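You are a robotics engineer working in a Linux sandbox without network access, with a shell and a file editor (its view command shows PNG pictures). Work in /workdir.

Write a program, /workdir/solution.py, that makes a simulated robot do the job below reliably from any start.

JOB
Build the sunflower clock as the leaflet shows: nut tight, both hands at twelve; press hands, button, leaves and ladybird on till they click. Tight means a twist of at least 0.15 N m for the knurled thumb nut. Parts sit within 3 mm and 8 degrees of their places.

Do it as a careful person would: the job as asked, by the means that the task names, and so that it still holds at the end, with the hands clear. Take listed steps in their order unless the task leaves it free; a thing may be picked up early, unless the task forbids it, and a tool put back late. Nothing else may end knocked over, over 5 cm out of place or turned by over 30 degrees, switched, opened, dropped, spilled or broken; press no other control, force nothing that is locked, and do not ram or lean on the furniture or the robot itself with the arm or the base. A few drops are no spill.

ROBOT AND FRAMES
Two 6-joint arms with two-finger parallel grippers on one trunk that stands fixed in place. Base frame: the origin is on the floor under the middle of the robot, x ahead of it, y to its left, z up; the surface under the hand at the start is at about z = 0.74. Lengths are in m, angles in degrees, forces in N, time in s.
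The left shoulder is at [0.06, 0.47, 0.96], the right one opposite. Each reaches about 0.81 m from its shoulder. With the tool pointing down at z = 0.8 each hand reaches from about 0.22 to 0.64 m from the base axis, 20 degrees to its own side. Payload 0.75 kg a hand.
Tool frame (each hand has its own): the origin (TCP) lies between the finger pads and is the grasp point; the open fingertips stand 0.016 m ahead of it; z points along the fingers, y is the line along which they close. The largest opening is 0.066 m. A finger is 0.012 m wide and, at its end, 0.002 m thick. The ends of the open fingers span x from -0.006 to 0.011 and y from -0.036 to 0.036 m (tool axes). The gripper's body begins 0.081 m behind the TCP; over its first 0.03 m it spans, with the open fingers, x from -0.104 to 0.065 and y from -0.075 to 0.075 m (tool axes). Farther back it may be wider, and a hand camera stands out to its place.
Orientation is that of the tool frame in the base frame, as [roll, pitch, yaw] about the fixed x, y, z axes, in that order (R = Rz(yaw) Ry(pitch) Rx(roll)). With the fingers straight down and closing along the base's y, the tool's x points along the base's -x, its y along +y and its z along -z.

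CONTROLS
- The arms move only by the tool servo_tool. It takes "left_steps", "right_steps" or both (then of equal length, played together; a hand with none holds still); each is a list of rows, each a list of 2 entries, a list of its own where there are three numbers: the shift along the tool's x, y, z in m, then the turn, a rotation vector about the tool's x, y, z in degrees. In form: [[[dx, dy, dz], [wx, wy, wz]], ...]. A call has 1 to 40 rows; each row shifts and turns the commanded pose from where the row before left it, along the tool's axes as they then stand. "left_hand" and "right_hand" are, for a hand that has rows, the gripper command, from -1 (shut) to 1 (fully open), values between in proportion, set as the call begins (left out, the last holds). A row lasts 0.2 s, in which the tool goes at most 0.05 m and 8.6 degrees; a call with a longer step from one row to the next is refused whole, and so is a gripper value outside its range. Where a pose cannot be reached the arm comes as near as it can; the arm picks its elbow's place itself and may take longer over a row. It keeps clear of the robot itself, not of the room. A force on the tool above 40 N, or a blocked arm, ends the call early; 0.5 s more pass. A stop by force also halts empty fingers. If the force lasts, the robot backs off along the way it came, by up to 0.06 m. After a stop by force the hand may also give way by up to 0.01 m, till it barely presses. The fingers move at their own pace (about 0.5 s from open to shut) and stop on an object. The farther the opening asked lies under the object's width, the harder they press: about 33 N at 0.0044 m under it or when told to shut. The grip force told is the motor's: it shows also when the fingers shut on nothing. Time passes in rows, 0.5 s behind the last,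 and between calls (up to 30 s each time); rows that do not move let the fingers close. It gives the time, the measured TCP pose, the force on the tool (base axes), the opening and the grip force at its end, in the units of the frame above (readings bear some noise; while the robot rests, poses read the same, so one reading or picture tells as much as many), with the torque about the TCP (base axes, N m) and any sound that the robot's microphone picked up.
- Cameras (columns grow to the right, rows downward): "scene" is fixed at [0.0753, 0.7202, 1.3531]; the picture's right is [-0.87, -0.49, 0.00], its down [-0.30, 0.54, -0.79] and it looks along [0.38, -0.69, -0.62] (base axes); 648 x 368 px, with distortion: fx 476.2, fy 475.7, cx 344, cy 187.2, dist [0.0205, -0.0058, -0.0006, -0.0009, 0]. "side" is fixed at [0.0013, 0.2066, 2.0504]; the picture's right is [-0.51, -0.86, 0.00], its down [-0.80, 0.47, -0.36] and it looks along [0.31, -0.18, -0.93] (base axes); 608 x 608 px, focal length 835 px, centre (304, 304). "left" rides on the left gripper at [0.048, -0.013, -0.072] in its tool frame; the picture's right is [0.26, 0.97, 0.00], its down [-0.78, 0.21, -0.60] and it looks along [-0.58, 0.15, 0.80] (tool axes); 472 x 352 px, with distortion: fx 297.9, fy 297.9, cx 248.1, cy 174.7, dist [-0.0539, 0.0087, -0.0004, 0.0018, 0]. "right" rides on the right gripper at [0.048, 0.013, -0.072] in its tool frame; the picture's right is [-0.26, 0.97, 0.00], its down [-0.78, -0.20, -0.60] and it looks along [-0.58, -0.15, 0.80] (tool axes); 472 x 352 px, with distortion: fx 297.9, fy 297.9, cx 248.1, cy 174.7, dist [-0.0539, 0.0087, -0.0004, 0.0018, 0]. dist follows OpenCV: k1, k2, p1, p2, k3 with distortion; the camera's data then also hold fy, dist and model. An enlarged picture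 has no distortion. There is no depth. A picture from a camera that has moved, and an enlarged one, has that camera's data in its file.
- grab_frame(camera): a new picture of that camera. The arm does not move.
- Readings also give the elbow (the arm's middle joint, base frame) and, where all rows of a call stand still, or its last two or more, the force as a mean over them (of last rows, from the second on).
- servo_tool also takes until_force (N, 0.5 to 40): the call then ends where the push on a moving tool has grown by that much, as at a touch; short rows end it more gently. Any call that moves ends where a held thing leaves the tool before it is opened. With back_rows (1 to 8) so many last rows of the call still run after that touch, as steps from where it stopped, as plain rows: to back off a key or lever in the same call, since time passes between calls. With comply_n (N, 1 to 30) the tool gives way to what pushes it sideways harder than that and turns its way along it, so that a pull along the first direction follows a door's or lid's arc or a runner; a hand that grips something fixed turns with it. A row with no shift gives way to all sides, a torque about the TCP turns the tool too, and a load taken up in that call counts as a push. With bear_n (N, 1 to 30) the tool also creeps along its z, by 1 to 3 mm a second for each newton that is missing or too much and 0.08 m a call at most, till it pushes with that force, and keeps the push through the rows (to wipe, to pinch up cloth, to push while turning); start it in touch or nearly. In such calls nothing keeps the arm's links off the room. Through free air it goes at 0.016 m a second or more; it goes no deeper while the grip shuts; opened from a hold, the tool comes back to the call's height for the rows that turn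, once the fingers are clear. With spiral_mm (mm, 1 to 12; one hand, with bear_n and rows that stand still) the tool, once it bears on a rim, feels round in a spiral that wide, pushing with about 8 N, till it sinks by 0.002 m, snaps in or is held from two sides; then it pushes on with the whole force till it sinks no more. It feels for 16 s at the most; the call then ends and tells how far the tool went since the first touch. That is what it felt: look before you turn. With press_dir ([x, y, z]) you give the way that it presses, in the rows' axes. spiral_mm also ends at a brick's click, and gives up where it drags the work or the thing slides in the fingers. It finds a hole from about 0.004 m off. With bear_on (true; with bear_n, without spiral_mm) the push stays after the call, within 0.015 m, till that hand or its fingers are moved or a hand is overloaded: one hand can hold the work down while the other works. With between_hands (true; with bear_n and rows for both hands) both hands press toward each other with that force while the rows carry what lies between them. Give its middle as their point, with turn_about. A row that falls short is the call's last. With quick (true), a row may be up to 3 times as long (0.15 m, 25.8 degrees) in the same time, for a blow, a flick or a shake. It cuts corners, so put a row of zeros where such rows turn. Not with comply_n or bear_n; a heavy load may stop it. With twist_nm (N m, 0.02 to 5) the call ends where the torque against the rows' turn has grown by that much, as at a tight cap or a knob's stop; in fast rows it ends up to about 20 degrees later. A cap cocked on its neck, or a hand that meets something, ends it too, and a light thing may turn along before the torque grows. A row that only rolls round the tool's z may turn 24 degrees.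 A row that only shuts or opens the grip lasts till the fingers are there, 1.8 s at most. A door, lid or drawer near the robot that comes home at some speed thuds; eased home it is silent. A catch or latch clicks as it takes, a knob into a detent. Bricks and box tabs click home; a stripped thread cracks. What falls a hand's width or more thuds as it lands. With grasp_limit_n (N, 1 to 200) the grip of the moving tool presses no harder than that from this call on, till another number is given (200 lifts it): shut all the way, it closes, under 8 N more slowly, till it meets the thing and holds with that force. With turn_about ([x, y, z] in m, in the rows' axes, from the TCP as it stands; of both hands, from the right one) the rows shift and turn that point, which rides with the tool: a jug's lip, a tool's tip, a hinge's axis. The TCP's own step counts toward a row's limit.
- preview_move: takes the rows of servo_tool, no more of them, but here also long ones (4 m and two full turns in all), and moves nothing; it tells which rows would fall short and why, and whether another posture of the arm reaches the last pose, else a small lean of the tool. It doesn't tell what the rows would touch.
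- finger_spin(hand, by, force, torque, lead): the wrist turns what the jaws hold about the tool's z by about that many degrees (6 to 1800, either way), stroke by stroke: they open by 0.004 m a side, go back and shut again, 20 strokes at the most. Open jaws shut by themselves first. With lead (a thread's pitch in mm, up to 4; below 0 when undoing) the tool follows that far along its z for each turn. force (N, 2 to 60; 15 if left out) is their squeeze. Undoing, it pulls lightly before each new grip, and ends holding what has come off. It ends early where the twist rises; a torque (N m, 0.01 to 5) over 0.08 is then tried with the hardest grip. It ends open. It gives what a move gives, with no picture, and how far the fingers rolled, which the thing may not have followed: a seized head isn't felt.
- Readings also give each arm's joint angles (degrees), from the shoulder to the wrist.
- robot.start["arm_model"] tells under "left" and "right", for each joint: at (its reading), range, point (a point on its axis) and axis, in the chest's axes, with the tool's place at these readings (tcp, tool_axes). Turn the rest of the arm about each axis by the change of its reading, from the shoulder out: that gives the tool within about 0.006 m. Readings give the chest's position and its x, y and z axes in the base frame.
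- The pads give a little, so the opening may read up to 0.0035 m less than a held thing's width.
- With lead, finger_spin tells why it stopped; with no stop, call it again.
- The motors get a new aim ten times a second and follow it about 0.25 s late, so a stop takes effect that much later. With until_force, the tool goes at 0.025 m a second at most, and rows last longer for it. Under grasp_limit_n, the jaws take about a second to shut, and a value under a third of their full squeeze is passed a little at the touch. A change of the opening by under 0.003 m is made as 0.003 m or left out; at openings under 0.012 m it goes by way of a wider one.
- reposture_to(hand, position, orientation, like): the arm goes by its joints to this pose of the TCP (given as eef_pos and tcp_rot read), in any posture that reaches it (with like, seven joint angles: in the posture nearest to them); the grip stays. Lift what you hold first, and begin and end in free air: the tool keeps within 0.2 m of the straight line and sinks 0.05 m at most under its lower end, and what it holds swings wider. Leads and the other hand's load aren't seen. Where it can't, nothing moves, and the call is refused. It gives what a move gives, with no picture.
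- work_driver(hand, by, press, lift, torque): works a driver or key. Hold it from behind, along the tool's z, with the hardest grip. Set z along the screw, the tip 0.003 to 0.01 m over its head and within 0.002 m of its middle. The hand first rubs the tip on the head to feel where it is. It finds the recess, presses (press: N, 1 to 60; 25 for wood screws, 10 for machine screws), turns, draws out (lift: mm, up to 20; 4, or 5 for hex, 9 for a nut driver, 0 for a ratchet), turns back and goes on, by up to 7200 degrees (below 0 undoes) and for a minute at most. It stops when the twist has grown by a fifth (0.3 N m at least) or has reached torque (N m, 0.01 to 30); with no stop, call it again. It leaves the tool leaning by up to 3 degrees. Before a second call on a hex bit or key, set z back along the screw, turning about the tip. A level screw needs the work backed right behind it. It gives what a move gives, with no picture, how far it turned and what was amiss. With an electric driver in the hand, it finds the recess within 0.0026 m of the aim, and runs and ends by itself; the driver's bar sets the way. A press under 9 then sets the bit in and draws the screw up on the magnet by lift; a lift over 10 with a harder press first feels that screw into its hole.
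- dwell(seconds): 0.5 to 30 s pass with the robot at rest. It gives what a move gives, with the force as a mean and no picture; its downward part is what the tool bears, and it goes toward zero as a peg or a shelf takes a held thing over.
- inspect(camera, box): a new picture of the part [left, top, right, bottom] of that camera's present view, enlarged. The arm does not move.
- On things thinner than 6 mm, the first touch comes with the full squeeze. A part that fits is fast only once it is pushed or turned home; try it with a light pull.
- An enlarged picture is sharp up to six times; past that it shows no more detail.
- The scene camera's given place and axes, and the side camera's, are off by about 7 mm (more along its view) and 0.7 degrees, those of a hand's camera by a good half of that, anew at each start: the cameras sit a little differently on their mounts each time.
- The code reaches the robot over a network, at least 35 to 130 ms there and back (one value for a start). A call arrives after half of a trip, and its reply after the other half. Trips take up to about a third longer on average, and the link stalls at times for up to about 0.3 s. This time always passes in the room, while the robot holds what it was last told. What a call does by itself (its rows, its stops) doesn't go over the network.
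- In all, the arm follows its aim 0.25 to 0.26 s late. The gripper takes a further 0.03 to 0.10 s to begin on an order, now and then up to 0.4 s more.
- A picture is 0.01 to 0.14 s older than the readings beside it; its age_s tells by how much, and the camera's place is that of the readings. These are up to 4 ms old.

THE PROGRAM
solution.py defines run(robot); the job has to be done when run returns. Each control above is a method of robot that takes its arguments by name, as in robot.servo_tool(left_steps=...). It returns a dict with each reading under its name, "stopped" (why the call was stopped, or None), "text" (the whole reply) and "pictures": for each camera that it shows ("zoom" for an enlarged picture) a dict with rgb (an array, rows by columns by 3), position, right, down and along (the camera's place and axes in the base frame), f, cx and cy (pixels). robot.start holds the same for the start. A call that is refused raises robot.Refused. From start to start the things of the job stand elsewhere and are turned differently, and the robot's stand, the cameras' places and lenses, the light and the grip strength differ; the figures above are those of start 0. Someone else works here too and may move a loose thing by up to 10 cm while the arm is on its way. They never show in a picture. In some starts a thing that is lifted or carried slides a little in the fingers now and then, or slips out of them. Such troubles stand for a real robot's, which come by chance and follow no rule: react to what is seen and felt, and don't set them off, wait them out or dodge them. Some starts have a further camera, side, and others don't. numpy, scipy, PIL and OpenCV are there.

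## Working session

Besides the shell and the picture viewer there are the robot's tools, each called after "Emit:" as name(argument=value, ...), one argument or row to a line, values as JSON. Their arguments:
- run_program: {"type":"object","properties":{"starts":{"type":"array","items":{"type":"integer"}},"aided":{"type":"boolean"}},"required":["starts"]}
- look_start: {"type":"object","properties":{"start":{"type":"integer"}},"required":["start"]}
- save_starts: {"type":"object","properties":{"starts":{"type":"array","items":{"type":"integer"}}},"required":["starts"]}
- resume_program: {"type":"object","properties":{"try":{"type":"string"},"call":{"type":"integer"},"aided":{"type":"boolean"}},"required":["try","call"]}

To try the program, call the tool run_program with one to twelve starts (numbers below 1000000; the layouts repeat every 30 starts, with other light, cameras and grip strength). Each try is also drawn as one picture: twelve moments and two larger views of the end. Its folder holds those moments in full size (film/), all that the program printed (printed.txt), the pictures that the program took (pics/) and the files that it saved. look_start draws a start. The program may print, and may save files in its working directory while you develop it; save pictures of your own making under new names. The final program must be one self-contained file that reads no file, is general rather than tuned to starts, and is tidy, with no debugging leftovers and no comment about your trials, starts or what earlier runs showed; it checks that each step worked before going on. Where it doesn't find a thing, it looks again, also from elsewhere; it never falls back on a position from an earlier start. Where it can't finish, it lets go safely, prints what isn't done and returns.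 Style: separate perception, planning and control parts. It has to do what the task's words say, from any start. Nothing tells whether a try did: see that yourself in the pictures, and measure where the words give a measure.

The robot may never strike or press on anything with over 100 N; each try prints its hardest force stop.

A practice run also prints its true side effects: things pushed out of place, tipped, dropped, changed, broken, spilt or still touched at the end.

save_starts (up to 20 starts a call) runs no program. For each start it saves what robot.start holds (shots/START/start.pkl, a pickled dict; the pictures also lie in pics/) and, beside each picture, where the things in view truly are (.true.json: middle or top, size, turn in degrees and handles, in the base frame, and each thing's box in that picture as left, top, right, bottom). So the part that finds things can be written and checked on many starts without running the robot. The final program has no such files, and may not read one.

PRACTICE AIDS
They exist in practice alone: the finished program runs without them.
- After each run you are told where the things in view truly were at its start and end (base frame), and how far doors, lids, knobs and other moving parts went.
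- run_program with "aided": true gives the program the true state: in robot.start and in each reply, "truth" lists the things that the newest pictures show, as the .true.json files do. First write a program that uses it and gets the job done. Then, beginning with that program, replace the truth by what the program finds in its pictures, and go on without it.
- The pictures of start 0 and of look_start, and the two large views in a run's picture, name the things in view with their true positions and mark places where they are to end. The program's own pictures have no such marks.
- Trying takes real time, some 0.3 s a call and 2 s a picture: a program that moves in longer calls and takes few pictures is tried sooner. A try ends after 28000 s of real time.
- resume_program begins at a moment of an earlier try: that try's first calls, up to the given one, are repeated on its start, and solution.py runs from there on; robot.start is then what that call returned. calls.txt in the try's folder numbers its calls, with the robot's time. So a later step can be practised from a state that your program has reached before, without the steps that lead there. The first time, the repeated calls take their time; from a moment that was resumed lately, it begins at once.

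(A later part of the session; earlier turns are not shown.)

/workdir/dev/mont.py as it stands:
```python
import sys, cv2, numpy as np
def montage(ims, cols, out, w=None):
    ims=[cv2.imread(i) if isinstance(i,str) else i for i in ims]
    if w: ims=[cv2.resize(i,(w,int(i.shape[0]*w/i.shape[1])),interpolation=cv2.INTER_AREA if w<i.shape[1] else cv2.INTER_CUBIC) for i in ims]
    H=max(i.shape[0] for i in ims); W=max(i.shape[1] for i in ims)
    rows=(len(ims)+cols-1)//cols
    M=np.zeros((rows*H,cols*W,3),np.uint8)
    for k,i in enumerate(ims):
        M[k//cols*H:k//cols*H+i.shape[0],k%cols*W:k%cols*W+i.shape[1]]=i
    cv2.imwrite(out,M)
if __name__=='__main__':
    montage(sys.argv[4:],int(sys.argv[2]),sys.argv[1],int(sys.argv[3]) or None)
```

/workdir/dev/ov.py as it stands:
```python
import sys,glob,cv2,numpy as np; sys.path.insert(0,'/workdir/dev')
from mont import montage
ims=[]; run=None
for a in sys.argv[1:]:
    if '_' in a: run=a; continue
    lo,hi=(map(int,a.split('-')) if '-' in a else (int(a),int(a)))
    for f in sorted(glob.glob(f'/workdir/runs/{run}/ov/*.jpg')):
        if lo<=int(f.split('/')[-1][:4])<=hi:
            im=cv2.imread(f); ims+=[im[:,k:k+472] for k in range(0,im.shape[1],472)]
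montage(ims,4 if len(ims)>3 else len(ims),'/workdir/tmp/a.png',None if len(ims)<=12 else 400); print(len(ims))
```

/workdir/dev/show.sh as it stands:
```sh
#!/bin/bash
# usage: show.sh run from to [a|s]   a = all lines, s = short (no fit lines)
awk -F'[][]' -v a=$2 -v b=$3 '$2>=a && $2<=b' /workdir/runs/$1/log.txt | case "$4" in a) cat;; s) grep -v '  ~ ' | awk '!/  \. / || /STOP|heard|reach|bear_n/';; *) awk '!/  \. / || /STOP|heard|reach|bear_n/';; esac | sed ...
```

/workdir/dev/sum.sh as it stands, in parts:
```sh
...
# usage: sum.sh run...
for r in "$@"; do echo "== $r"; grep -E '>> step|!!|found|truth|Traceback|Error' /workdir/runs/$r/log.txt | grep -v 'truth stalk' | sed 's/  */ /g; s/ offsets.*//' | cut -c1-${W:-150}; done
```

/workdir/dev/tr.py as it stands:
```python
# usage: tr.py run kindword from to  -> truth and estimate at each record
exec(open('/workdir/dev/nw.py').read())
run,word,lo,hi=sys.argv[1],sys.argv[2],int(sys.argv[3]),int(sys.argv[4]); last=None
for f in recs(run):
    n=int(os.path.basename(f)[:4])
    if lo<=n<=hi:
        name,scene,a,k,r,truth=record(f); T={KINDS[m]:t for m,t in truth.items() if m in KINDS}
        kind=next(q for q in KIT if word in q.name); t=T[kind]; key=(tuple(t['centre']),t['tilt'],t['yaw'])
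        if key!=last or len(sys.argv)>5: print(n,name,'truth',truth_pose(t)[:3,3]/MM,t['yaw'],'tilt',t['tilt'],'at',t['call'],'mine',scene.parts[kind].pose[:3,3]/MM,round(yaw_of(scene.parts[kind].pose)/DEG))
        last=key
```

Emit:
run_program(
  starts=[0,2,5,9,12,15,19,26],
  aided=true,
)

```text
start 0: the program ran to its end; ended at 1404 s after 1062 calls; force stops 0; side effects: none; picture: runs/024_start0/film.png
truly, at the start (base frame, m): clock stalk middle [0.336, 0.065, 0.787], turned -93.0 degrees; large petal ring middle [0.523, 0.279, 0.745], turned -100.0 degrees; numbered petal ring middle [0.485, -0.177, 0.745], turned 172.0 degrees; seed disc middle [0.336, 0.168, 0.746], turned -102.0 degrees; knurled thumb nut middle [0.376, -0.042, 0.745], turned 170.0 degrees; short hour hand middle [0.286, -0.139, 0.745], turned 30.0 degrees; long minute hand middle [0.371, -0.207, 0.745], turned -9.0 degrees; centre button middle [0.248, -0.061, 0.747], turned 34.0 degrees; leaf pair middle [0.318, 0.29, 0.746], turned -66.0 degrees; foam ladybird middle [0.263, 0.183, 0.749], turned -142.0 degrees; spire middle [0.282, 0.435, 0.758], turned -90.0 degrees
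truly, at the end (base frame, m): clock stalk middle [0.295, 0.051, 0.787], turned -177.0 degrees; large petal ring middle [0.298, -0.006, 0.767], turned -177.0 degrees; numbered petal ring middle [0.298, -0.006, 0.778], turned -177.0 degrees; seed disc middle [0.298, -0.006, 0.79], turned 37.0 degrees; knurled thumb nut middle [0.298, -0.006, 0.801], turned 50.0 degrees; short hour hand middle [0.299, -0.022, 0.814], turned -177.0 degrees; long minute hand middle [0.3, -0.034, 0.824], turned -177.0 degrees; centre button middle [0.298, -0.006, 0.836], turned -172.0 degrees; leaf pair middle [0.293, 0.105, 0.768], turned 2.0 degrees; foam ladybird middle [0.291, 0.138, 0.771], turned -95.0 degrees; onion dome middle [0.332, 0.505, 0.77], turned -90.0 degrees; spire middle [0.282, 0.435, 0.758], turned -90.0 degrees; lotus petal middle [0.458, -0.599, 0.788], turned -90.0 degrees; lotus petal middle [0.458, -0.675, 0.788], turned -90.0 degrees; pavilion roof middle [0.482, 0.495, 0.763], turned -86.0 degrees; lotus petal middle [0.578, -0.633, 0.788], turned -90.0 degrees
Setback: the thumb nut is not where it was.
Setback: the minute hand is lost from sight.
The clock is built.
calls 1062 real 1749 cpu 203

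start 2: the program ran to its end; ended at 1459 s after 1253 calls; force stops 0; side effects: none; picture: runs/024_start2/film.png
truly, at the start (base frame, m): clock stalk middle [0.455, 0.1, 0.787], turned -90.0 degrees; large petal ring middle [0.588, 0.32, 0.745], turned 87.0 degrees; numbered petal ring middle [0.614, -0.142, 0.745], turned 91.0 degrees; seed disc middle [0.492, -0.006, 0.746], turned 44.0 degrees; knurled thumb nut middle [0.606, 0.039, 0.745], turned -169.0 degrees; short hour hand middle [0.48, -0.111, 0.745], turned 25.0 degrees; long minute hand middle [0.354, -0.143, 0.745], turned 99.0 degrees; centre button middle [0.384, 0.214, 0.747], turned -25.0 degrees; leaf pair middle [0.41, 0.32, 0.746], turned -94.0 degrees; foam ladybird middle [0.332, 0.227, 0.749], turned -158.0 degrees; spire middle [0.382, 0.485, 0.758], turned -90.0 degrees; onion dome middle [0.432, 0.555, 0.77], turned -90.0 degrees
truly, at the end (base frame, m): clock stalk middle [0.334, 0.059, 0.787], turned -173.0 degrees; large petal ring middle [0.34, 0.002, 0.767], turned -173.0 degrees; numbered petal ring middle [0.34, 0.002, 0.778], turned -173.0 degrees; seed disc middle [0.34, 0.002, 0.79], turned 153.0 degrees; knurled thumb nut middle [0.341, 0.002, 0.801], turned 130.0 degrees; short hour hand middle [0.343, -0.014, 0.814], turned -172.0 degrees; long minute hand middle [0.344, -0.025, 0.824], turned -172.0 degrees; centre button middle [0.341, 0.002, 0.836], turned 72.0 degrees; leaf pair middle [0.327, 0.113, 0.768], turned -174.0 degrees; foam ladybird middle [0.323, 0.145, 0.771], turned -61.0 degrees; spire middle [0.382, 0.485, 0.758], turned -90.0 degrees; onion dome middle [0.432, 0.555, 0.77], turned -90.0 degrees; lotus petal middle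 [0.558, -0.549, 0.788], turned -90.0 degrees; lotus petal middle [0.558, -0.625, 0.788], turned -90.0 degrees; lotus petal middle [0.558, -0.701, 0.788], turned -90.0 degrees; pavilion roof middle [0.582, 0.545, 0.763], turned -86.0 degrees
Setback: the thumb nut is lost from sight.
Setback: the fingers have missed the stalk.
Setback: the thumb nut is not where it was.
The clock is built.
calls 1253 real 1822 cpu 226

start 5: the program ran to its end; ended at 1428 s after 1148 calls; force stops 0; side effects: none; picture: runs/024_start5/film.png
truly, at the start (base frame, m): clock stalk middle [0.349, 0.015, 0.787], turned -89.0 degrees; large petal ring middle [0.476, 0.231, 0.745], turned -103.0 degrees; numbered petal ring middle [0.511, -0.22, 0.745], turned 65.0 degrees; seed disc middle [0.518, -0.037, 0.746], turned -109.0 degrees; knurled thumb nut middle [0.251, -0.077, 0.745], turned 17.0 degrees; short hour hand middle [0.273, -0.151, 0.745], turned -28.0 degrees; long minute hand middle [0.334, -0.251, 0.745], turned -166.0 degrees; centre button middle [0.341, -0.107, 0.747], turned 56.0 degrees; leaf pair middle [0.278, 0.272, 0.746], turned 56.0 degrees; foam ladybird middle [0.325, 0.128, 0.749], turned 11.0 degrees; spire middle [0.282, 0.385, 0.758], turned -90.0 degrees
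truly, at the end (base frame, m): clock stalk middle [0.276, 0.04, 0.787], turned 163.0 degrees; large petal ring middle [0.26, -0.016, 0.767], turned 163.0 degrees; numbered petal ring middle [0.26, -0.016, 0.778], turned 163.0 degrees; seed disc middle [0.259, -0.016, 0.79], turned -157.0 degrees; knurled thumb nut middle [0.259, -0.015, 0.801], turned -82.0 degrees; short hour hand middle [0.254, -0.03, 0.814], turned 162.0 degrees; long minute hand middle [0.251, -0.042, 0.824], turned 164.0 degrees; centre button middle [0.259, -0.015, 0.836], turned -68.0 degrees; leaf pair middle [0.291, 0.092, 0.768], turned 163.0 degrees; foam ladybird middle [0.301, 0.123, 0.771], turned 91.0 degrees; flower urn middle [0.287, 0.535, 0.776], turned -90.0 degrees; onion dome middle [0.332, 0.455, 0.77], turned -90.0 degrees; spire middle [0.282, 0.385, 0.758], turned -90.0 degrees; lotus petal middle [0.458, -0.649, 0.788], turned -90.0 degrees; pavilion roof middle [0.482, 0.445, 0.763], turned -86.0 degrees; pavilion floor middle [0.427, 0.67, 0.754], turned -90.0 degrees
Setback: the hour hand is not where it was.
Setback: the ladybird is not on its post.
Setback: the stalk is not to be seen.
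Setback: the stalk is not to be seen.
Not done: ladybird.
calls 1148 real 1755 cpu 246

start 9: the program ran to its end; ended at 919 s after 711 calls; force stops 0; side effects: none; picture: runs/024_start9/film.png
truly, at the start (base frame, m): clock stalk middle [0.359, 0.074, 0.787], turned -101.0 degrees; large petal ring middle [0.456, 0.265, 0.745], turned 57.0 degrees; numbered petal ring middle [0.409, -0.279, 0.745], turned -165.0 degrees; seed disc middle [0.436, -0.121, 0.746], turned -81.0 degrees; knurled thumb nut middle [0.427, -0.055, 0.745], turned -77.0 degrees; short hour hand middle [0.257, -0.043, 0.745], turned 167.0 degrees; long minute hand middle [0.254, -0.147, 0.745], turned -171.0 degrees; centre button middle [0.313, -0.042, 0.747], turned -95.0 degrees; leaf pair middle [0.262, 0.272, 0.746], turned 88.0 degrees; foam ladybird middle [0.527, 0.021, 0.749], turned -23.0 degrees; spire middle [0.282, 0.435, 0.758], turned -90.0 degrees; lotus petal middle [0.458, -0.599, 0.788], turned -90.0 degrees; leaflet middle [0.754, 0.094, 0.873], turned -84.0 degrees
truly, at the end (base frame, m): clock stalk middle [0.32, 0.039, 0.787], turned -170.0 degrees; large petal ring middle [0.33, -0.017, 0.767], turned -170.0 degrees; numbered petal ring middle [0.33, -0.017, 0.778], turned -170.0 degrees; seed disc middle [0.33, -0.018, 0.79], turned -162.0 degrees; knurled thumb nut middle [0.33, -0.017, 0.801], turned -17.0 degrees; short hour hand middle [0.333, -0.033, 0.814], turned -169.0 degrees; long minute hand middle [0.256, -0.151, 0.745], turned -175.0 degrees; centre button middle [0.347, -0.121, 0.747], turned -104.0 degrees; leaf pair middle [0.262, 0.272, 0.746], turned 88.0 degrees; foam ladybird middle [0.527, 0.021, 0.749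], turned -23.0 degrees; lotus petal middle [0.458, -0.599, 0.788], turned -90.0 degrees; flower urn middle [0.287, 0.585, 0.776], turned -90.0 degrees; lotus petal middle [0.458, -0.675, 0.788], turned -90.0 degrees; onion dome middle [0.332, 0.505, 0.77], turned -90.0 degrees; spire middle [0.282, 0.435, 0.758], turned -90.0 degrees; lotus petal middle [0.458, -0.751, 0.788], turned -90.0 degrees
Setback: the minute hand is lost from sight.
Setback: a move has ended early.
Setback: a move has ended early.
Setback: a move has ended early.
Setback: a move has ended early.
Not done: minute hand, button, leaves, ladybird.
calls 711 real 1140 cpu 100

start 12: the program ran to its end; ended at 1163 s after 859 calls; force stops 0; side effects: none; picture: runs/024_start12/film.png
truly, at the start (base frame, m): clock stalk middle [0.379, 0.222, 0.787], turned -72.0 degrees; large petal ring middle [0.544, 0.407, 0.745], turned 80.0 degrees; numbered petal ring middle [0.529, 0.025, 0.745], turned -149.0 degrees; seed disc middle [0.547, 0.22, 0.746], turned 180.0 degrees; knurled thumb nut middle [0.297, 0.038, 0.745], turned -46.0 degrees; short hour hand middle [0.311, -0.1, 0.745], turned -61.0 degrees; long minute hand middle [0.252, -0.105, 0.745], turned 179.0 degrees; centre button middle [0.231, 0.179, 0.747], turned -16.0 degrees; leaf pair middle [0.265, 0.39, 0.746], turned -112.0 degrees; foam ladybird middle [0.357, 0.395, 0.749], turned 53.0 degrees; spire middle [0.282, 0.535, 0.758], turned -90.0 degrees; onion dome middle [0.332, 0.605, 0.77], turned -90.0 degrees; pavilion roof middle [0.482, 0.595, 0.763], turned -86.0 degrees; flower urn middle [0.287, 0.685, 0.776], turned -90.0 degrees
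truly, at the end (base frame, m): clock stalk middle [0.266, 0.025, 0.792], turned 171.0 degrees; large petal ring middle [0.258, -0.033, 0.775], turned 171.0 degrees; numbered petal ring middle [0.258, -0.032, 0.786], turned 172.0 degrees; seed disc middle [0.258, -0.032, 0.797], turned -5.0 degrees; knurled thumb nut middle [0.258, -0.031, 0.808], turned 140.0 degrees; short hour hand middle [0.272, -0.038, 0.819], turned -117.0 degrees; long minute hand middle [0.253, -0.108, 0.745], turned -173.0 degrees; centre button middle [0.23, 0.179, 0.747], turned -16.0 degrees; leaf pair middle [0.265, 0.39, 0.746], turned -112.0 degrees; foam ladybird middle [0.357, 0.395, 0.749], turned 53.0 degrees; lotus petal middle [0.458, -0.499, 0.788], turned -90.0 degrees; spire middle [0.282, 0.535, 0.758], turned -90.0 degrees; lotus petal middle [0.458, -0.575, 0.788], turned -90.0 degrees; onion dome middle [0.332, 0.605, 0.77], turned -90.0 degrees; flower urn middle [0.287, 0.685, 0.776], turned -90.0 degrees; lotus petal middle [0.458, -0.651, 0.788], turned -90.0 degrees
Setback: the thumb nut is lost from sight.
Setback: the minute hand is not where it was.
Setback: the stalk is not to be seen.
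Setback: the stalk is not to be seen.
Not done: minute hand, button, leaves, ladybird.
calls 859 real 1435 cpu 155

start 15: the program ran to its end; ended at 606 s after 620 calls; force stops 0; side effects: none; picture: runs/024_start15/film.png
truly, at the start (base frame, m): clock stalk middle [0.425, 0.064, 0.787], turned -88.0 degrees; large petal ring middle [0.497, 0.303, 0.745], turned 85.0 degrees; numbered petal ring middle [0.534, -0.123, 0.745], turned 42.0 degrees; seed disc middle [0.351, 0.159, 0.746], turned -82.0 degrees; knurled thumb nut middle [0.299, -0.037, 0.745], turned -74.0 degrees; short hour hand middle [0.376, -0.129, 0.745], turned -81.0 degrees; long minute hand middle [0.351, -0.186, 0.745], turned 76.0 degrees; centre button middle [0.289, -0.12, 0.747], turned -148.0 degrees; leaf pair middle [0.254, 0.289, 0.746], turned 89.0 degrees; foam ladybird middle [0.34, 0.341, 0.749], turned -138.0 degrees; lotus petal middle [0.458, -0.549, 0.788], turned -90.0 degrees; spire middle [0.282, 0.485, 0.758], turned -90.0 degrees
truly, at the end (base frame, m): clock stalk middle [0.306, 0.067, 0.787], turned -167.0 degrees; large petal ring middle [0.313, 0.002, 0.787], turned -166.0 degrees; numbered petal ring middle [0.534, -0.123, 0.745], turned 42.0 degrees; seed disc middle [0.351, 0.159, 0.746], turned -82.0 degrees; knurled thumb nut middle [0.418, -0.091, 0.745], turned -88.0 degrees; short hour hand middle [0.376, -0.129, 0.745], turned -81.0 degrees; long minute hand middle [0.351, -0.186, 0.745], turned 76.0 degrees; centre button middle [0.289, -0.12, 0.747], turned -148.0 degrees; leaf pair middle [0.254, 0.289, 0.746], turned 89.0 degrees; foam ladybird middle [0.34, 0.341, 0.749], turned -138.0 degrees; onion dome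 middle [0.332, 0.555, 0.77], turned -90.0 degrees; spire middle [0.282, 0.485, 0.758], turned -90.0 degrees; lotus petal middle [0.458, -0.549, 0.788], turned -90.0 degrees; flower urn middle [0.287, 0.635, 0.776], turned -90.0 degrees; lotus petal middle [0.458, -0.625, 0.788], turned -90.0 degrees; pavilion roof middle [0.482, 0.545, 0.763], turned -86.0 degrees
Setback: the large petal ring is not on its post.
Setback: the stalk is not to be seen.
Setback: the stalk is not to be seen.
Setback: the stalk is not to be seen.
Not done: large petal ring, numbered petal ring, seed disc, thumb nut, hour hand, minute hand, button, leaves, ladybird.
calls 620 real 693 cpu 117

start 19: the program ran to its end; ended at 1751 s after 1253 calls; force stops 0; side effects: none; picture: runs/024_start19/film.png
truly, at the start (base frame, m): clock stalk middle [0.439, 0.008, 0.787], turned -90.0 degrees; large petal ring middle [0.568, 0.185, 0.745], turned 28.0 degrees; numbered petal ring middle [0.546, -0.211, 0.745], turned 84.0 degrees; seed disc middle [0.321, 0.168, 0.746], turned 63.0 degrees; knurled thumb nut middle [0.393, -0.115, 0.745], turned -30.0 degrees; short hour hand middle [0.398, -0.208, 0.745], turned -142.0 degrees; long minute hand middle [0.302, -0.139, 0.745], turned -18.0 degrees; centre button middle [0.293, -0.069, 0.747], turned 61.0 degrees; leaf pair middle [0.332, 0.306, 0.746], turned 27.0 degrees; foam ladybird middle [0.429, 0.226, 0.749], turned -84.0 degrees; spire middle [0.332, 0.385, 0.758], turned -90.0 degrees
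truly, at the end (base frame, m): clock stalk middle [0.326, 0.019, 0.787], turned -178.0 degrees; large petal ring middle [0.327, -0.039, 0.767], turned -178.0 degrees; numbered petal ring middle [0.327, -0.039, 0.778], turned -178.0 degrees; seed disc middle [0.328, -0.039, 0.79], turned -147.0 degrees; knurled thumb nut middle [0.327, -0.038, 0.801], turned 17.0 degrees; short hour hand middle [0.328, -0.054, 0.814], turned -179.0 degrees; long minute hand middle [0.366, -0.063, 0.789], turned -39.0 degrees; centre button middle [0.351, -0.164, 0.747], turned 42.0 degrees; leaf pair middle [0.332, 0.306, 0.746], turned 27.0 degrees; foam ladybird middle [0.429, 0.226, 0.749], turned -84.0 degrees; flower urn middle [0.337, 0.535, 0.776], turned -90.0 degrees; onion dome middle [0.382, 0.455, 0.77], turned -90.0 degrees; spire middle [0.332, 0.385, 0.758], turned -90.0 degrees; lotus petal middle [0.508, -0.649, 0.788], turned -90.0 degrees; pavilion roof middle [0.532, 0.445, 0.763], turned -86.0 degrees; pavilion floor middle [0.477, 0.67, 0.754], turned -90.0 degrees
Setback: a move has ended early.
Setback: a move has ended early.
Setback: a move has ended early.
Setback: a move has ended early.
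Not done: minute hand, button, leaves, ladybird.
calls 1253 real 2234 cpu 359

start 26: the program ran to its end; ended at 1498 s after 1114 calls; force stops 0; side effects: none; picture: runs/024_start26/film.png
truly, at the start (base frame, m): clock stalk middle [0.481, -0.027, 0.787], turned -94.0 degrees; large petal ring middle [0.612, 0.183, 0.745], turned 85.0 degrees; numbered petal ring middle [0.608, -0.235, 0.745], turned -9.0 degrees; seed disc middle [0.462, 0.118, 0.746], turned -48.0 degrees; knurled thumb nut middle [0.49, -0.144, 0.745], turned -87.0 degrees; short hour hand middle [0.399, -0.188, 0.745], turned 174.0 degrees; long minute hand middle [0.447, -0.279, 0.745], turned 118.0 degrees; centre button middle [0.347, -0.089, 0.747], turned -22.0 degrees; leaf pair middle [0.337, 0.196, 0.746], turned 63.0 degrees; foam ladybird middle [0.555, -0.116, 0.749], turned 140.0 degrees; spire middle [0.382, 0.335, 0.758], turned -90.0 degrees; onion dome middle [0.432, 0.405, 0.77], turned -90.0 degrees
truly, at the end (base frame, m): clock stalk middle [0.335, -0.001, 0.787], turned 176.0 degrees; large petal ring middle [0.331, -0.058, 0.767], turned 175.0 degrees; numbered petal ring middle [0.332, -0.059, 0.778], turned 176.0 degrees; seed disc middle [0.331, -0.058, 0.79], turned 173.0 degrees; knurled thumb nut middle [0.332, -0.058, 0.801], turned -21.0 degrees; short hour hand middle [0.331, -0.074, 0.814], turned 178.0 degrees; long minute hand middle [0.33, -0.085, 0.824], turned 178.0 degrees; centre button middle [0.363, -0.125, 0.747], turned -26.0 degrees; leaf pair middle [0.367, 0.184, 0.746], turned 89.0 degrees; foam ladybird middle [0.555, -0.116, 0.749], turned 140.0 degrees; flower urn middle [0.387, 0.485, 0.776], turned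 -90.0 degrees; onion dome middle [0.432, 0.405, 0.77], turned -90.0 degrees; spire middle [0.382, 0.335, 0.758], turned -90.0 degrees; pavilion floor middle [0.527, 0.62, 0.754], turned -90.0 degrees; lotus petal middle [0.558, -0.699, 0.788], turned -90.0 degrees; pavilion roof middle [0.582, 0.395, 0.763], turned -86.0 degrees
Setback: the minute hand is lost from sight.
Setback: the button is not where it was.
Setback: the button is not where it was.
Setback: the button is not to be seen.
Not done: button, leaves, ladybird.
calls 1114 real 1847 cpu 288
```

```bash
cd /workdir; for s in 0 2 5 9 12 15 19 26; do echo "== $s"; grep -E '!!|found|Traceback|Error' runs/024_start$s/log.txt | sed 's/  */ /g; s/ offsets.*//' | cut -c1-170; grep -E '>> step' runs/024_start$s/log.txt | sed 's/>> step //; s/ petal ring//; s/ hand//' | tr '\n' ' '; echo; done
```

```text
== 0
[102] found stal 0.91/7 larg 0.97/5 numb 0.94/7 seed 0.94/6 thum 0.73/6 hour 0.93/7 minu 0.97/7 butt 0.98/7 leav 0.97/5 lady 0.99/6
[106] !! setback take the thumb nut is not where it was
[214] found stal 0.90/7 larg 0.95/6 numb 0.94/7 seed 0.94/6 thum 0.80/7 hour 0.93/7 minu 0.96/7 butt 0.98/7 leav 0.86/6 lady 1.00/6
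[803] !! setback step the minute hand is lost from sight
[867] found stal 0.80/7 minu 0.99/7 butt 0.98/8 leav 0.86/7 lady 0.99/6
[102] large [214] large [363] numbered [407] seed disc [465] thumb nut [523] thumb nut [637] hour [705] minute [867] minute [917] button [975] leaves [1019] ladybird 
== 2
[99] found stal 0.94/3 larg 0.97/3 numb 0.96/3 seed 0.90/3 thum 0.79/2 hour 0.87/1 minu 0.97/5 butt 0.95/3 leav 0.97/2 lady 0.93/3
[320] !! setback take the thumb nut is lost from sight
[400] found stal 0.80/2 thum 0.79/3 hour 0.91/1 minu 0.95/5 butt 0.95/3 leav 0.86/3 lady 1.00/3
[409] !! setback take the fingers have missed the stalk
[539] found stal 0.72/3 thum 0.80/3 hour 0.93/1 minu 0.96/6 butt 0.96/3 leav 0.87/3 lady 1.00/3
[543] !! setback take the thumb nut is not where it was
[676] found stal 0.71/4 thum 0.82/3 hour 0.90/1 minu 0.96/5 butt 0.98/3 leav 0.86/3 lady 1.00/3
[99] large [190] numbered [238] seed disc [313] thumb nut [400] thumb nut [539] thumb nut [676] thumb nut [777] thumb nut [917] hour [1008] minute [1086] button [1129] leaves [1193] ladybird 
== 5
[107] found stal 0.93/1 larg 0.96/3 numb 0.95/1 seed 0.93/3 thum 0.77/1 hour 0.99/2 minu 0.99/1 butt 1.00/1 leav 0.88/2 lady 1.00/2
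[513] !! setback take the hour hand is not where it was
[592] found stal 0.78/1 hour 0.95/1 minu 0.99/1 butt 0.98/1 leav 0.87/2 lady 1.00/1
[952] !! setback release the ladybird is not on its post
[1048] !! setback survey the stalk is not to be seen
[1049] found stal 0.00/1759 lady 0.70/23
[1142] !! setback survey the stalk is not to be seen
[1143] found stal 0.00/1759 lady 0.70/23
[107] large [199] numbered [270] seed disc [354] thumb nut [402] thumb nut [508] hour [592] hour [678] minute [746] button [807] leaves [851] ladybird 
== 9
[101] found stal 0.92/2 larg 0.97/3 numb 0.96/4 seed 0.90/2 thum 0.79/3 hour 0.89/2 minu 0.95/1 butt 1.00/2 leav 0.90/2 lady 0.94/2
[678] !! setback step the minute hand is lost from sight
[690] !! setback survey a move has ended early
[691] found stal 0.92/3 minu 0.95/8 butt 1.00/1 leav 0.90/2 lady 0.94/2
[697] !! setback survey a move has ended early
[698] found stal 0.92/3 minu 0.95/8 butt 1.00/1 leav 0.90/2 lady 0.94/2
[704] !! setback survey a move has ended early
[705] found stal 0.92/3 minu 0.95/8 butt 1.00/1 leav 0.90/2 lady 0.94/2
[101] large [226] numbered [285] seed disc [346] thumb nut [392] thumb nut [519] hour [569] minute 
== 12
[83] found stal 0.96/4 larg 0.96/5 numb 0.95/5 seed 0.91/4 thum 0.76/2 hour 0.99/4 minu 0.96/3 butt 0.91/1 leav 0.89/2 lady 1.00/4
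[89] !! setback take the thumb nut is lost from sight
[159] found stal 0.87/4 larg 0.93/5 numb 0.93/5 seed 0.94/4 thum 0.71/3 hour 0.98/4 minu 0.93/3 butt 0.88/1 leav 0.87/2 lady 1.00/4
[699] !! setback take the minute hand is not where it was
[777] !! setback survey the stalk is not to be seen
[778] found stal 0.00/1759 minu 0.64/3 butt 0.88/1 leav 0.85/2 lady 0.99/4
[853] !! setback survey the stalk is not to be seen
[854] found stal 0.00/1759 minu 0.55/4 butt 0.95/1 leav 0.86/2 lady 0.99/4
[83] large [159] large [268] numbered [332] seed disc [395] thumb nut [475] thumb nut [635] hour [694] minute 
== 15
[106] found stal 0.92/3 larg 0.95/3 numb 0.95/4 seed 0.92/3 thum 0.78/2 hour 0.98/2 minu 0.96/2 butt 0.96/2 leav 0.89/2 lady 0.99/4
[271] !! setback release the large petal ring is not on its post
[387] !! setback survey the stalk is not to be seen
[388] found stal 0.00/1769 larg 0.00/1777 numb 0.95/3 seed 0.92/3 thum 0.84/1 hour 0.98/2 minu 0.98/2 butt 0.89/2 leav 0.88/3 lady 0.99/3
[502] !! setback survey the stalk is not to be seen
[503] found stal 0.00/1769 larg 0.00/1777 numb 0.95/3 seed 0.92/3 thum 0.84/1 hour 0.98/2 minu 0.96/2 butt 0.87/2 leav 0.87/3 lady 0.99/3
[614] !! setback survey the stalk is not to be seen
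[615] found stal 0.00/1769 larg 0.00/1777 numb 0.95/3 seed 0.91/3 thum 0.85/1 hour 0.98/2 minu 0.99/2 butt 0.94/2 leav 0.89/3 lady 0.99/4
[106] large 
== 19
[122] found stal 0.95/2 larg 0.97/1 numb 0.97/4 seed 0.91/1 thum 0.77/4 hour 0.97/4 minu 0.93/5 butt 0.98/3 leav 1.00/1 lady 0.91/1
[725] !! setback take a move has ended early
[860] found stal 0.68/4 butt 0.83/4 leav 0.88/2 lady 1.00/1
[1057] !! setback take a move has ended early
[1151] found stal 0.82/2 butt 1.00/4 leav 0.89/2 lady 1.00/1
[1152] !! setback take a move has ended early
[1245] found stal 0.83/2 butt 0.98/4 leav 0.88/2 lady 1.00/1
[1246] !! setback take a move has ended early
[122] large [243] numbered [322] seed disc [386] thumb nut [443] thumb nut [552] hour [622] minute [860] minute [1151] minute [1245] minute 
== 26
[119] found stal 0.93/8 larg 0.97/7 numb 0.96/10 seed 0.95/6 thum 0.80/8 hour 0.96/7 minu 1.00/9 butt 1.00/6 leav 0.90/4 lady 0.95/8
[764] !! setback step the minute hand is lost from sight
[848] found stal 0.83/6 minu 0.97/8 butt 0.82/7 leav 0.91/5 lady 0.94/8
[852] !! setback take the button is not where it was
[930] found stal 0.85/6 minu 0.96/8 butt 0.81/7 leav 0.90/5 lady 0.94/8
[934] !! setback take the button is not where it was
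[1056] found stal 0.84/6 minu 0.97/8 butt 0.00/1782 leav 0.91/5 lady 0.94/8
[1106] !! setback step the button is not to be seen
[119] large [308] numbered [397] seed disc [454] thumb nut [527] thumb nut [636] hour [695] minute [848] minute [930] minute [1056] minute [1106] button 
```

```bash
cd /workdir; python3 dev/ov.py 024_start0 105-106 218-219 024_start2 317-320 542-543 024_start12 88-89
```

```text
10
```

View /workdir/tmp/a.png

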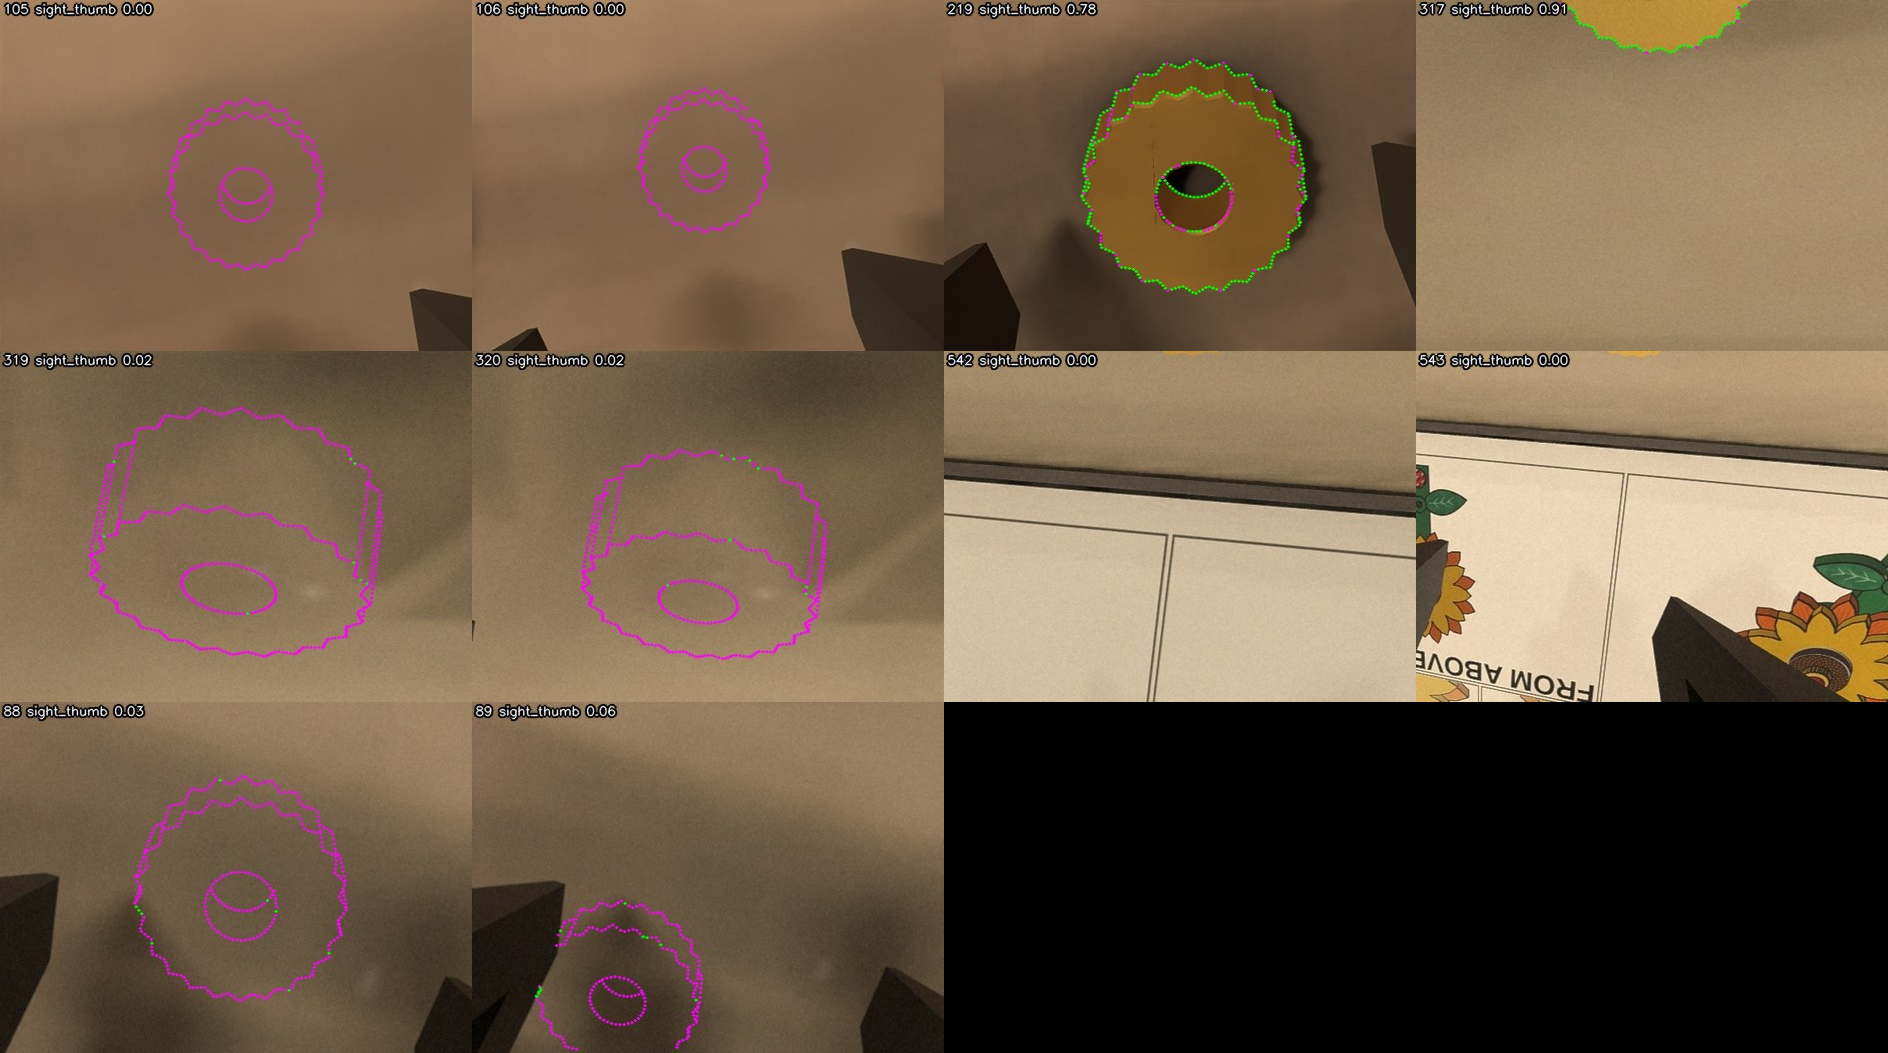

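```bash
cd /workdir; python3 dev/tr.py 024_start0 thumb 0 225 | cut -c1-110; python3 dev/tr.py 024_start12 thumb 0 165| cut -c1-110; dev/show.sh 024_start12 83 89 a | cut -c1-120; dev/show.sh 024_start2 400 409 a | cut -c1-130;  dev/show.sh 024_start0 735 803 | cut -c1-150
```

```text
2 calibrate truth [376. -42. 740.] 170.0 tilt 0 at 2 mine [    0.     0. -1000.] 0
105 sight truth [312.  -5. 740.] 168.0 tilt 0 at 105 mine [381.83 -43.38 740.  ] 5
2 calibrate truth [297.  38. 740.] -46.0 tilt 0 at 2 mine [    0.     0. -1000.] 0
88 sight truth [271. -42. 740.] -33.0 tilt 0 at 88 mine [295.15  35.92 740.  ] -2
[83] found stal 0.96/4 larg 0.96/5 numb 0.95/5 seed 0.91/4 thum 0.76/2 hour 0.99/4 minu 0.96/3 butt 0.91/1 leav 0.89/2 l
[83] >> step large petal ring
[83] >> place_stalk large petal ring
[83] >> relay thumb nut
[83] >> take thumb nut left tilt 0 cost 1.1
[84] . servo_ l 38 t 88.10 F [0.7, -1.3, 1.5] M [0.12, 0.02, -0.06] gap 66.10 
[85] . servo_ l 2 {'left_hand': 0.33} t 89.30 F [-0.8, 0.2, 1.6] [0.2, -0.06, 1.44] M [0.1, 0.02, -0.06] gap 44.10 
[86] ~ sight_thumb 0.67 tries 1
[87] . servo_ l 6 t 91.40 F [0.5, -1.9, 2.2] M [0.1, 0.1, 0.04] gap 44.10 
[87] settled [-0.9 -1.7 1.4] 0.5
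[88] ? FAILED sight_thumb 0.03 tries 3
[89] ? FAILED sight_thumb 0.06 tries 3
[89] !! setback take the thumb nut is lost from sight
[400] found stal 0.80/2 thum 0.79/3 hour 0.91/1 minu 0.95/5 butt 0.95/3 leav 0.86/3 lady 1.00/3 offsets [0.2 0.1 0. -1.3 1.1 1.7] 
[400] >> step thumb nut
[400] >> place_stalk thumb nut
[400] >> take stalk left tilt 0 cost 4.7
[401] . servo_ l 21 t 422.20 F [0.3, -1.3, 1.5] M [0.08, -0.01, 0.0] gap 65.90 
[402] . servo_ l 2 {'left_hand': 0.45} t 423.50 F [-0.5, 1.4, 1.6] [0.4, -0.07, 1.6] M [0.0, 0.02, 0.01] gap 47.70 
[403] ~ sight_stalk 0.71 tries 1
[404] . servo_ l 6 t 425.50 F [1.3, -0.8, 1.9] M [0.1, 0.11, 0.03] gap 47.70 
[404] settled [1.6 -0.3 -0.4] 0.3
[405] ~ sight_stalk 0.59 tries 2
[406] . servo_ l 2 t 427.00 F [0.6, -0.8, 1.6] M [0.07, 0.05, 0.05] gap 47.70 
[407] . servo_ l 1 t 427.70 F [-1.3, -0.2, -1.5] M [-0.08, -0.04, 0.01] gap 47.70 
[407] settled [-0.5 0.1 0.9] 0.7
[408] ~ sight_stalk 0.46 tries 3
[409] . servo_ l 2 {'left_hand': -1.0, 'grasp_limit_n': 200} t 430.00 F [0.5, 0.0, 0.1] [-0.44, 0.51, 0.03] M [-0.03, 0.06, 0.01] 
[409] !! setback take the fingers have missed the stalk
[737] settled [-0.4 -0.1 0.3] 1.3
[738] ~ sight_minute 0.98 tries 1
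[740] ~ sight_minute 0.82 tries 2
[742] ~ sight_held_minute 0.94 tries 1
[742] hold [-0.7 -1.8 -3.4 -1.4 -0. -2.2] gap 16.0
[744] ~ sight_held_minute 0.90 tries 1
[744] hold [-0.8 -1.9 -3.6 -1.2 -0. -2.2] gap 16.0
[745] ~ sight_stalk 0.74 tries 1
[745] >> post_observer
[748] ~ sight_stalk 0.70 tries 1
[750] ? FAILED watch_minute+stalk 0.90 0.81 0.19 0.78 tries 3
[750] ~ watch_minute+stalk 0.90 0.81 tries 1
[751] ~ sight_stalk 0.77 tries 1
[753] ? FAILED watch_minute+stalk 0.80 0.82 0.21 0.76 tries 3
[753] ~ watch_minute+stalk 0.90 0.80 tries 1
[754] ~ sight_stalk 0.78 tries 1
[754] at [4.6 1.5 26.7 1. -0.7 1.5] h 105.7 corr [-0. -0. -0.9 0. -0.1 0.] [-0.3 0. 0.1 -0.1 -0. -0.1]
[760] settled [0. 0.2 0.4] 0.9
[762] ~ watch_minute+stalk 0.93 0.77 0.47 0.81 tries 3
[762] at [-0.8 -1.2 24.4 0. 0.7 0.3] h 103.4 corr [0.2 -0.2 -1.5 -0.2 -0.2 -0.] [-0.1 0.2 0.9 -0.1 -0.1 0.]
[773] settled [0.2 -0.1 -1.5] 1.5
[780] felt
[782] ~ watch_minute+stalk 0.59 0.81 0.37 0.74 tries 3
[782] at [-1.1 -5.5 13.3 0.7 1. 1.] h 92.3 corr [-1. -0.5 -1.3 -0.2 -0.2 -0.2] [0.4 0.5 0.4 -0.2 -0.2 -0.]
[782] gate 94 end
[794] settled [-1.1 0.7 1.8] 3.7
[797] ? FAILED watch_minute+stalk 0.07 0.49 0.16 0.79 tries 3
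[797] ? FAILED watch_minute+stalk 0.11 0.53 tries 3
[797] ? FAILED watch_minute+stalk 0.26 0.75 tries 3
[798] ~ sight_stalk 0.77 tries 1
[799] ~ sight_stalk 0.71 tries 1
[801] ? FAILED watch_minute+stalk 0.09 0.50 0.34 0.74 tries 3
[801] ? FAILED watch_minute+stalk 0.16 0.51 tries 3
[801] ? FAILED watch_minute+stalk 0.37 0.75 tries 3
[802] ~ sight_stalk 0.78 tries 1
[803] ~ sight_stalk 0.74 tries 1
[803] at [1.6 -14. -2.9 2.8 1.7 3.6] h 76.1 corr [0. -0. -1. -0.2 -0.1 0.] [-0. 0. -0.2 -0.1 -0. 0.]
[803] gate 88 end
[803] !! setback step the minute hand is lost from sight
```

```bash
cd /workdir; python3 dev/ov.py 024_start0 738 744 762 782 024_start2 403-408 ; python3 dev/tr.py 024_start0 minute 736 803 | cut -c1-110
```

```text
9
738 sight truth [ 366.7  -234.16  740.  ] -9.0 tilt 0 at 738 mine [ 372.23 -235.75  740.  ] -9
740 sight truth [ 363.75 -234.99  740.  ] -11.0 tilt 1 at 740 mine [ 372.19 -235.82  740.  ] -9
742 sight_held truth [ 364.75 -231.99  771.  ] -11.0 tilt 1 at 742 mine [ 371.44 -235.78  770.63] -11
744 sight_held truth [305.22   1.08 848.  ] -170.0 tilt 3 at 744 mine [312.72  -0.54 844.88] -169
748 sight truth [306.22   1.08 848.  ] -170.0 tilt 3 at 748 mine [312.8    1.39 845.86] -169
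761 watch truth [310.7    6.16 843.  ] -171.0 tilt 2 at 762 mine [317.77   5.11 840.82] -170
781 watch truth [309.17   9.23 831.  ] -172.0 tilt 9 at 782 mine [316.94   6.89 831.95] -170
796 watch truth [303.48  14.5  821.  ] 179.0 tilt 45 at 797 mine [316.44   5.69 825.81] -168
798 sight truth [301.48  15.5  818.  ] 179.0 tilt 45 at 798 mine [316.64   7.35 825.86] -168
800 watch truth [301.48  15.5  818.  ] 179.0 tilt 45 at 801 mine [313.47   6.97 822.88] -168
802 sight truth [300.48  14.5  815.  ] 179.0 tilt 45 at 802 mine [313.33   7.05 822.56] -168
803 sight truth [301.48  13.5  811.  ] 179.0 tilt 46 at 803 mine [313.33   7.05 822.56] -168
```

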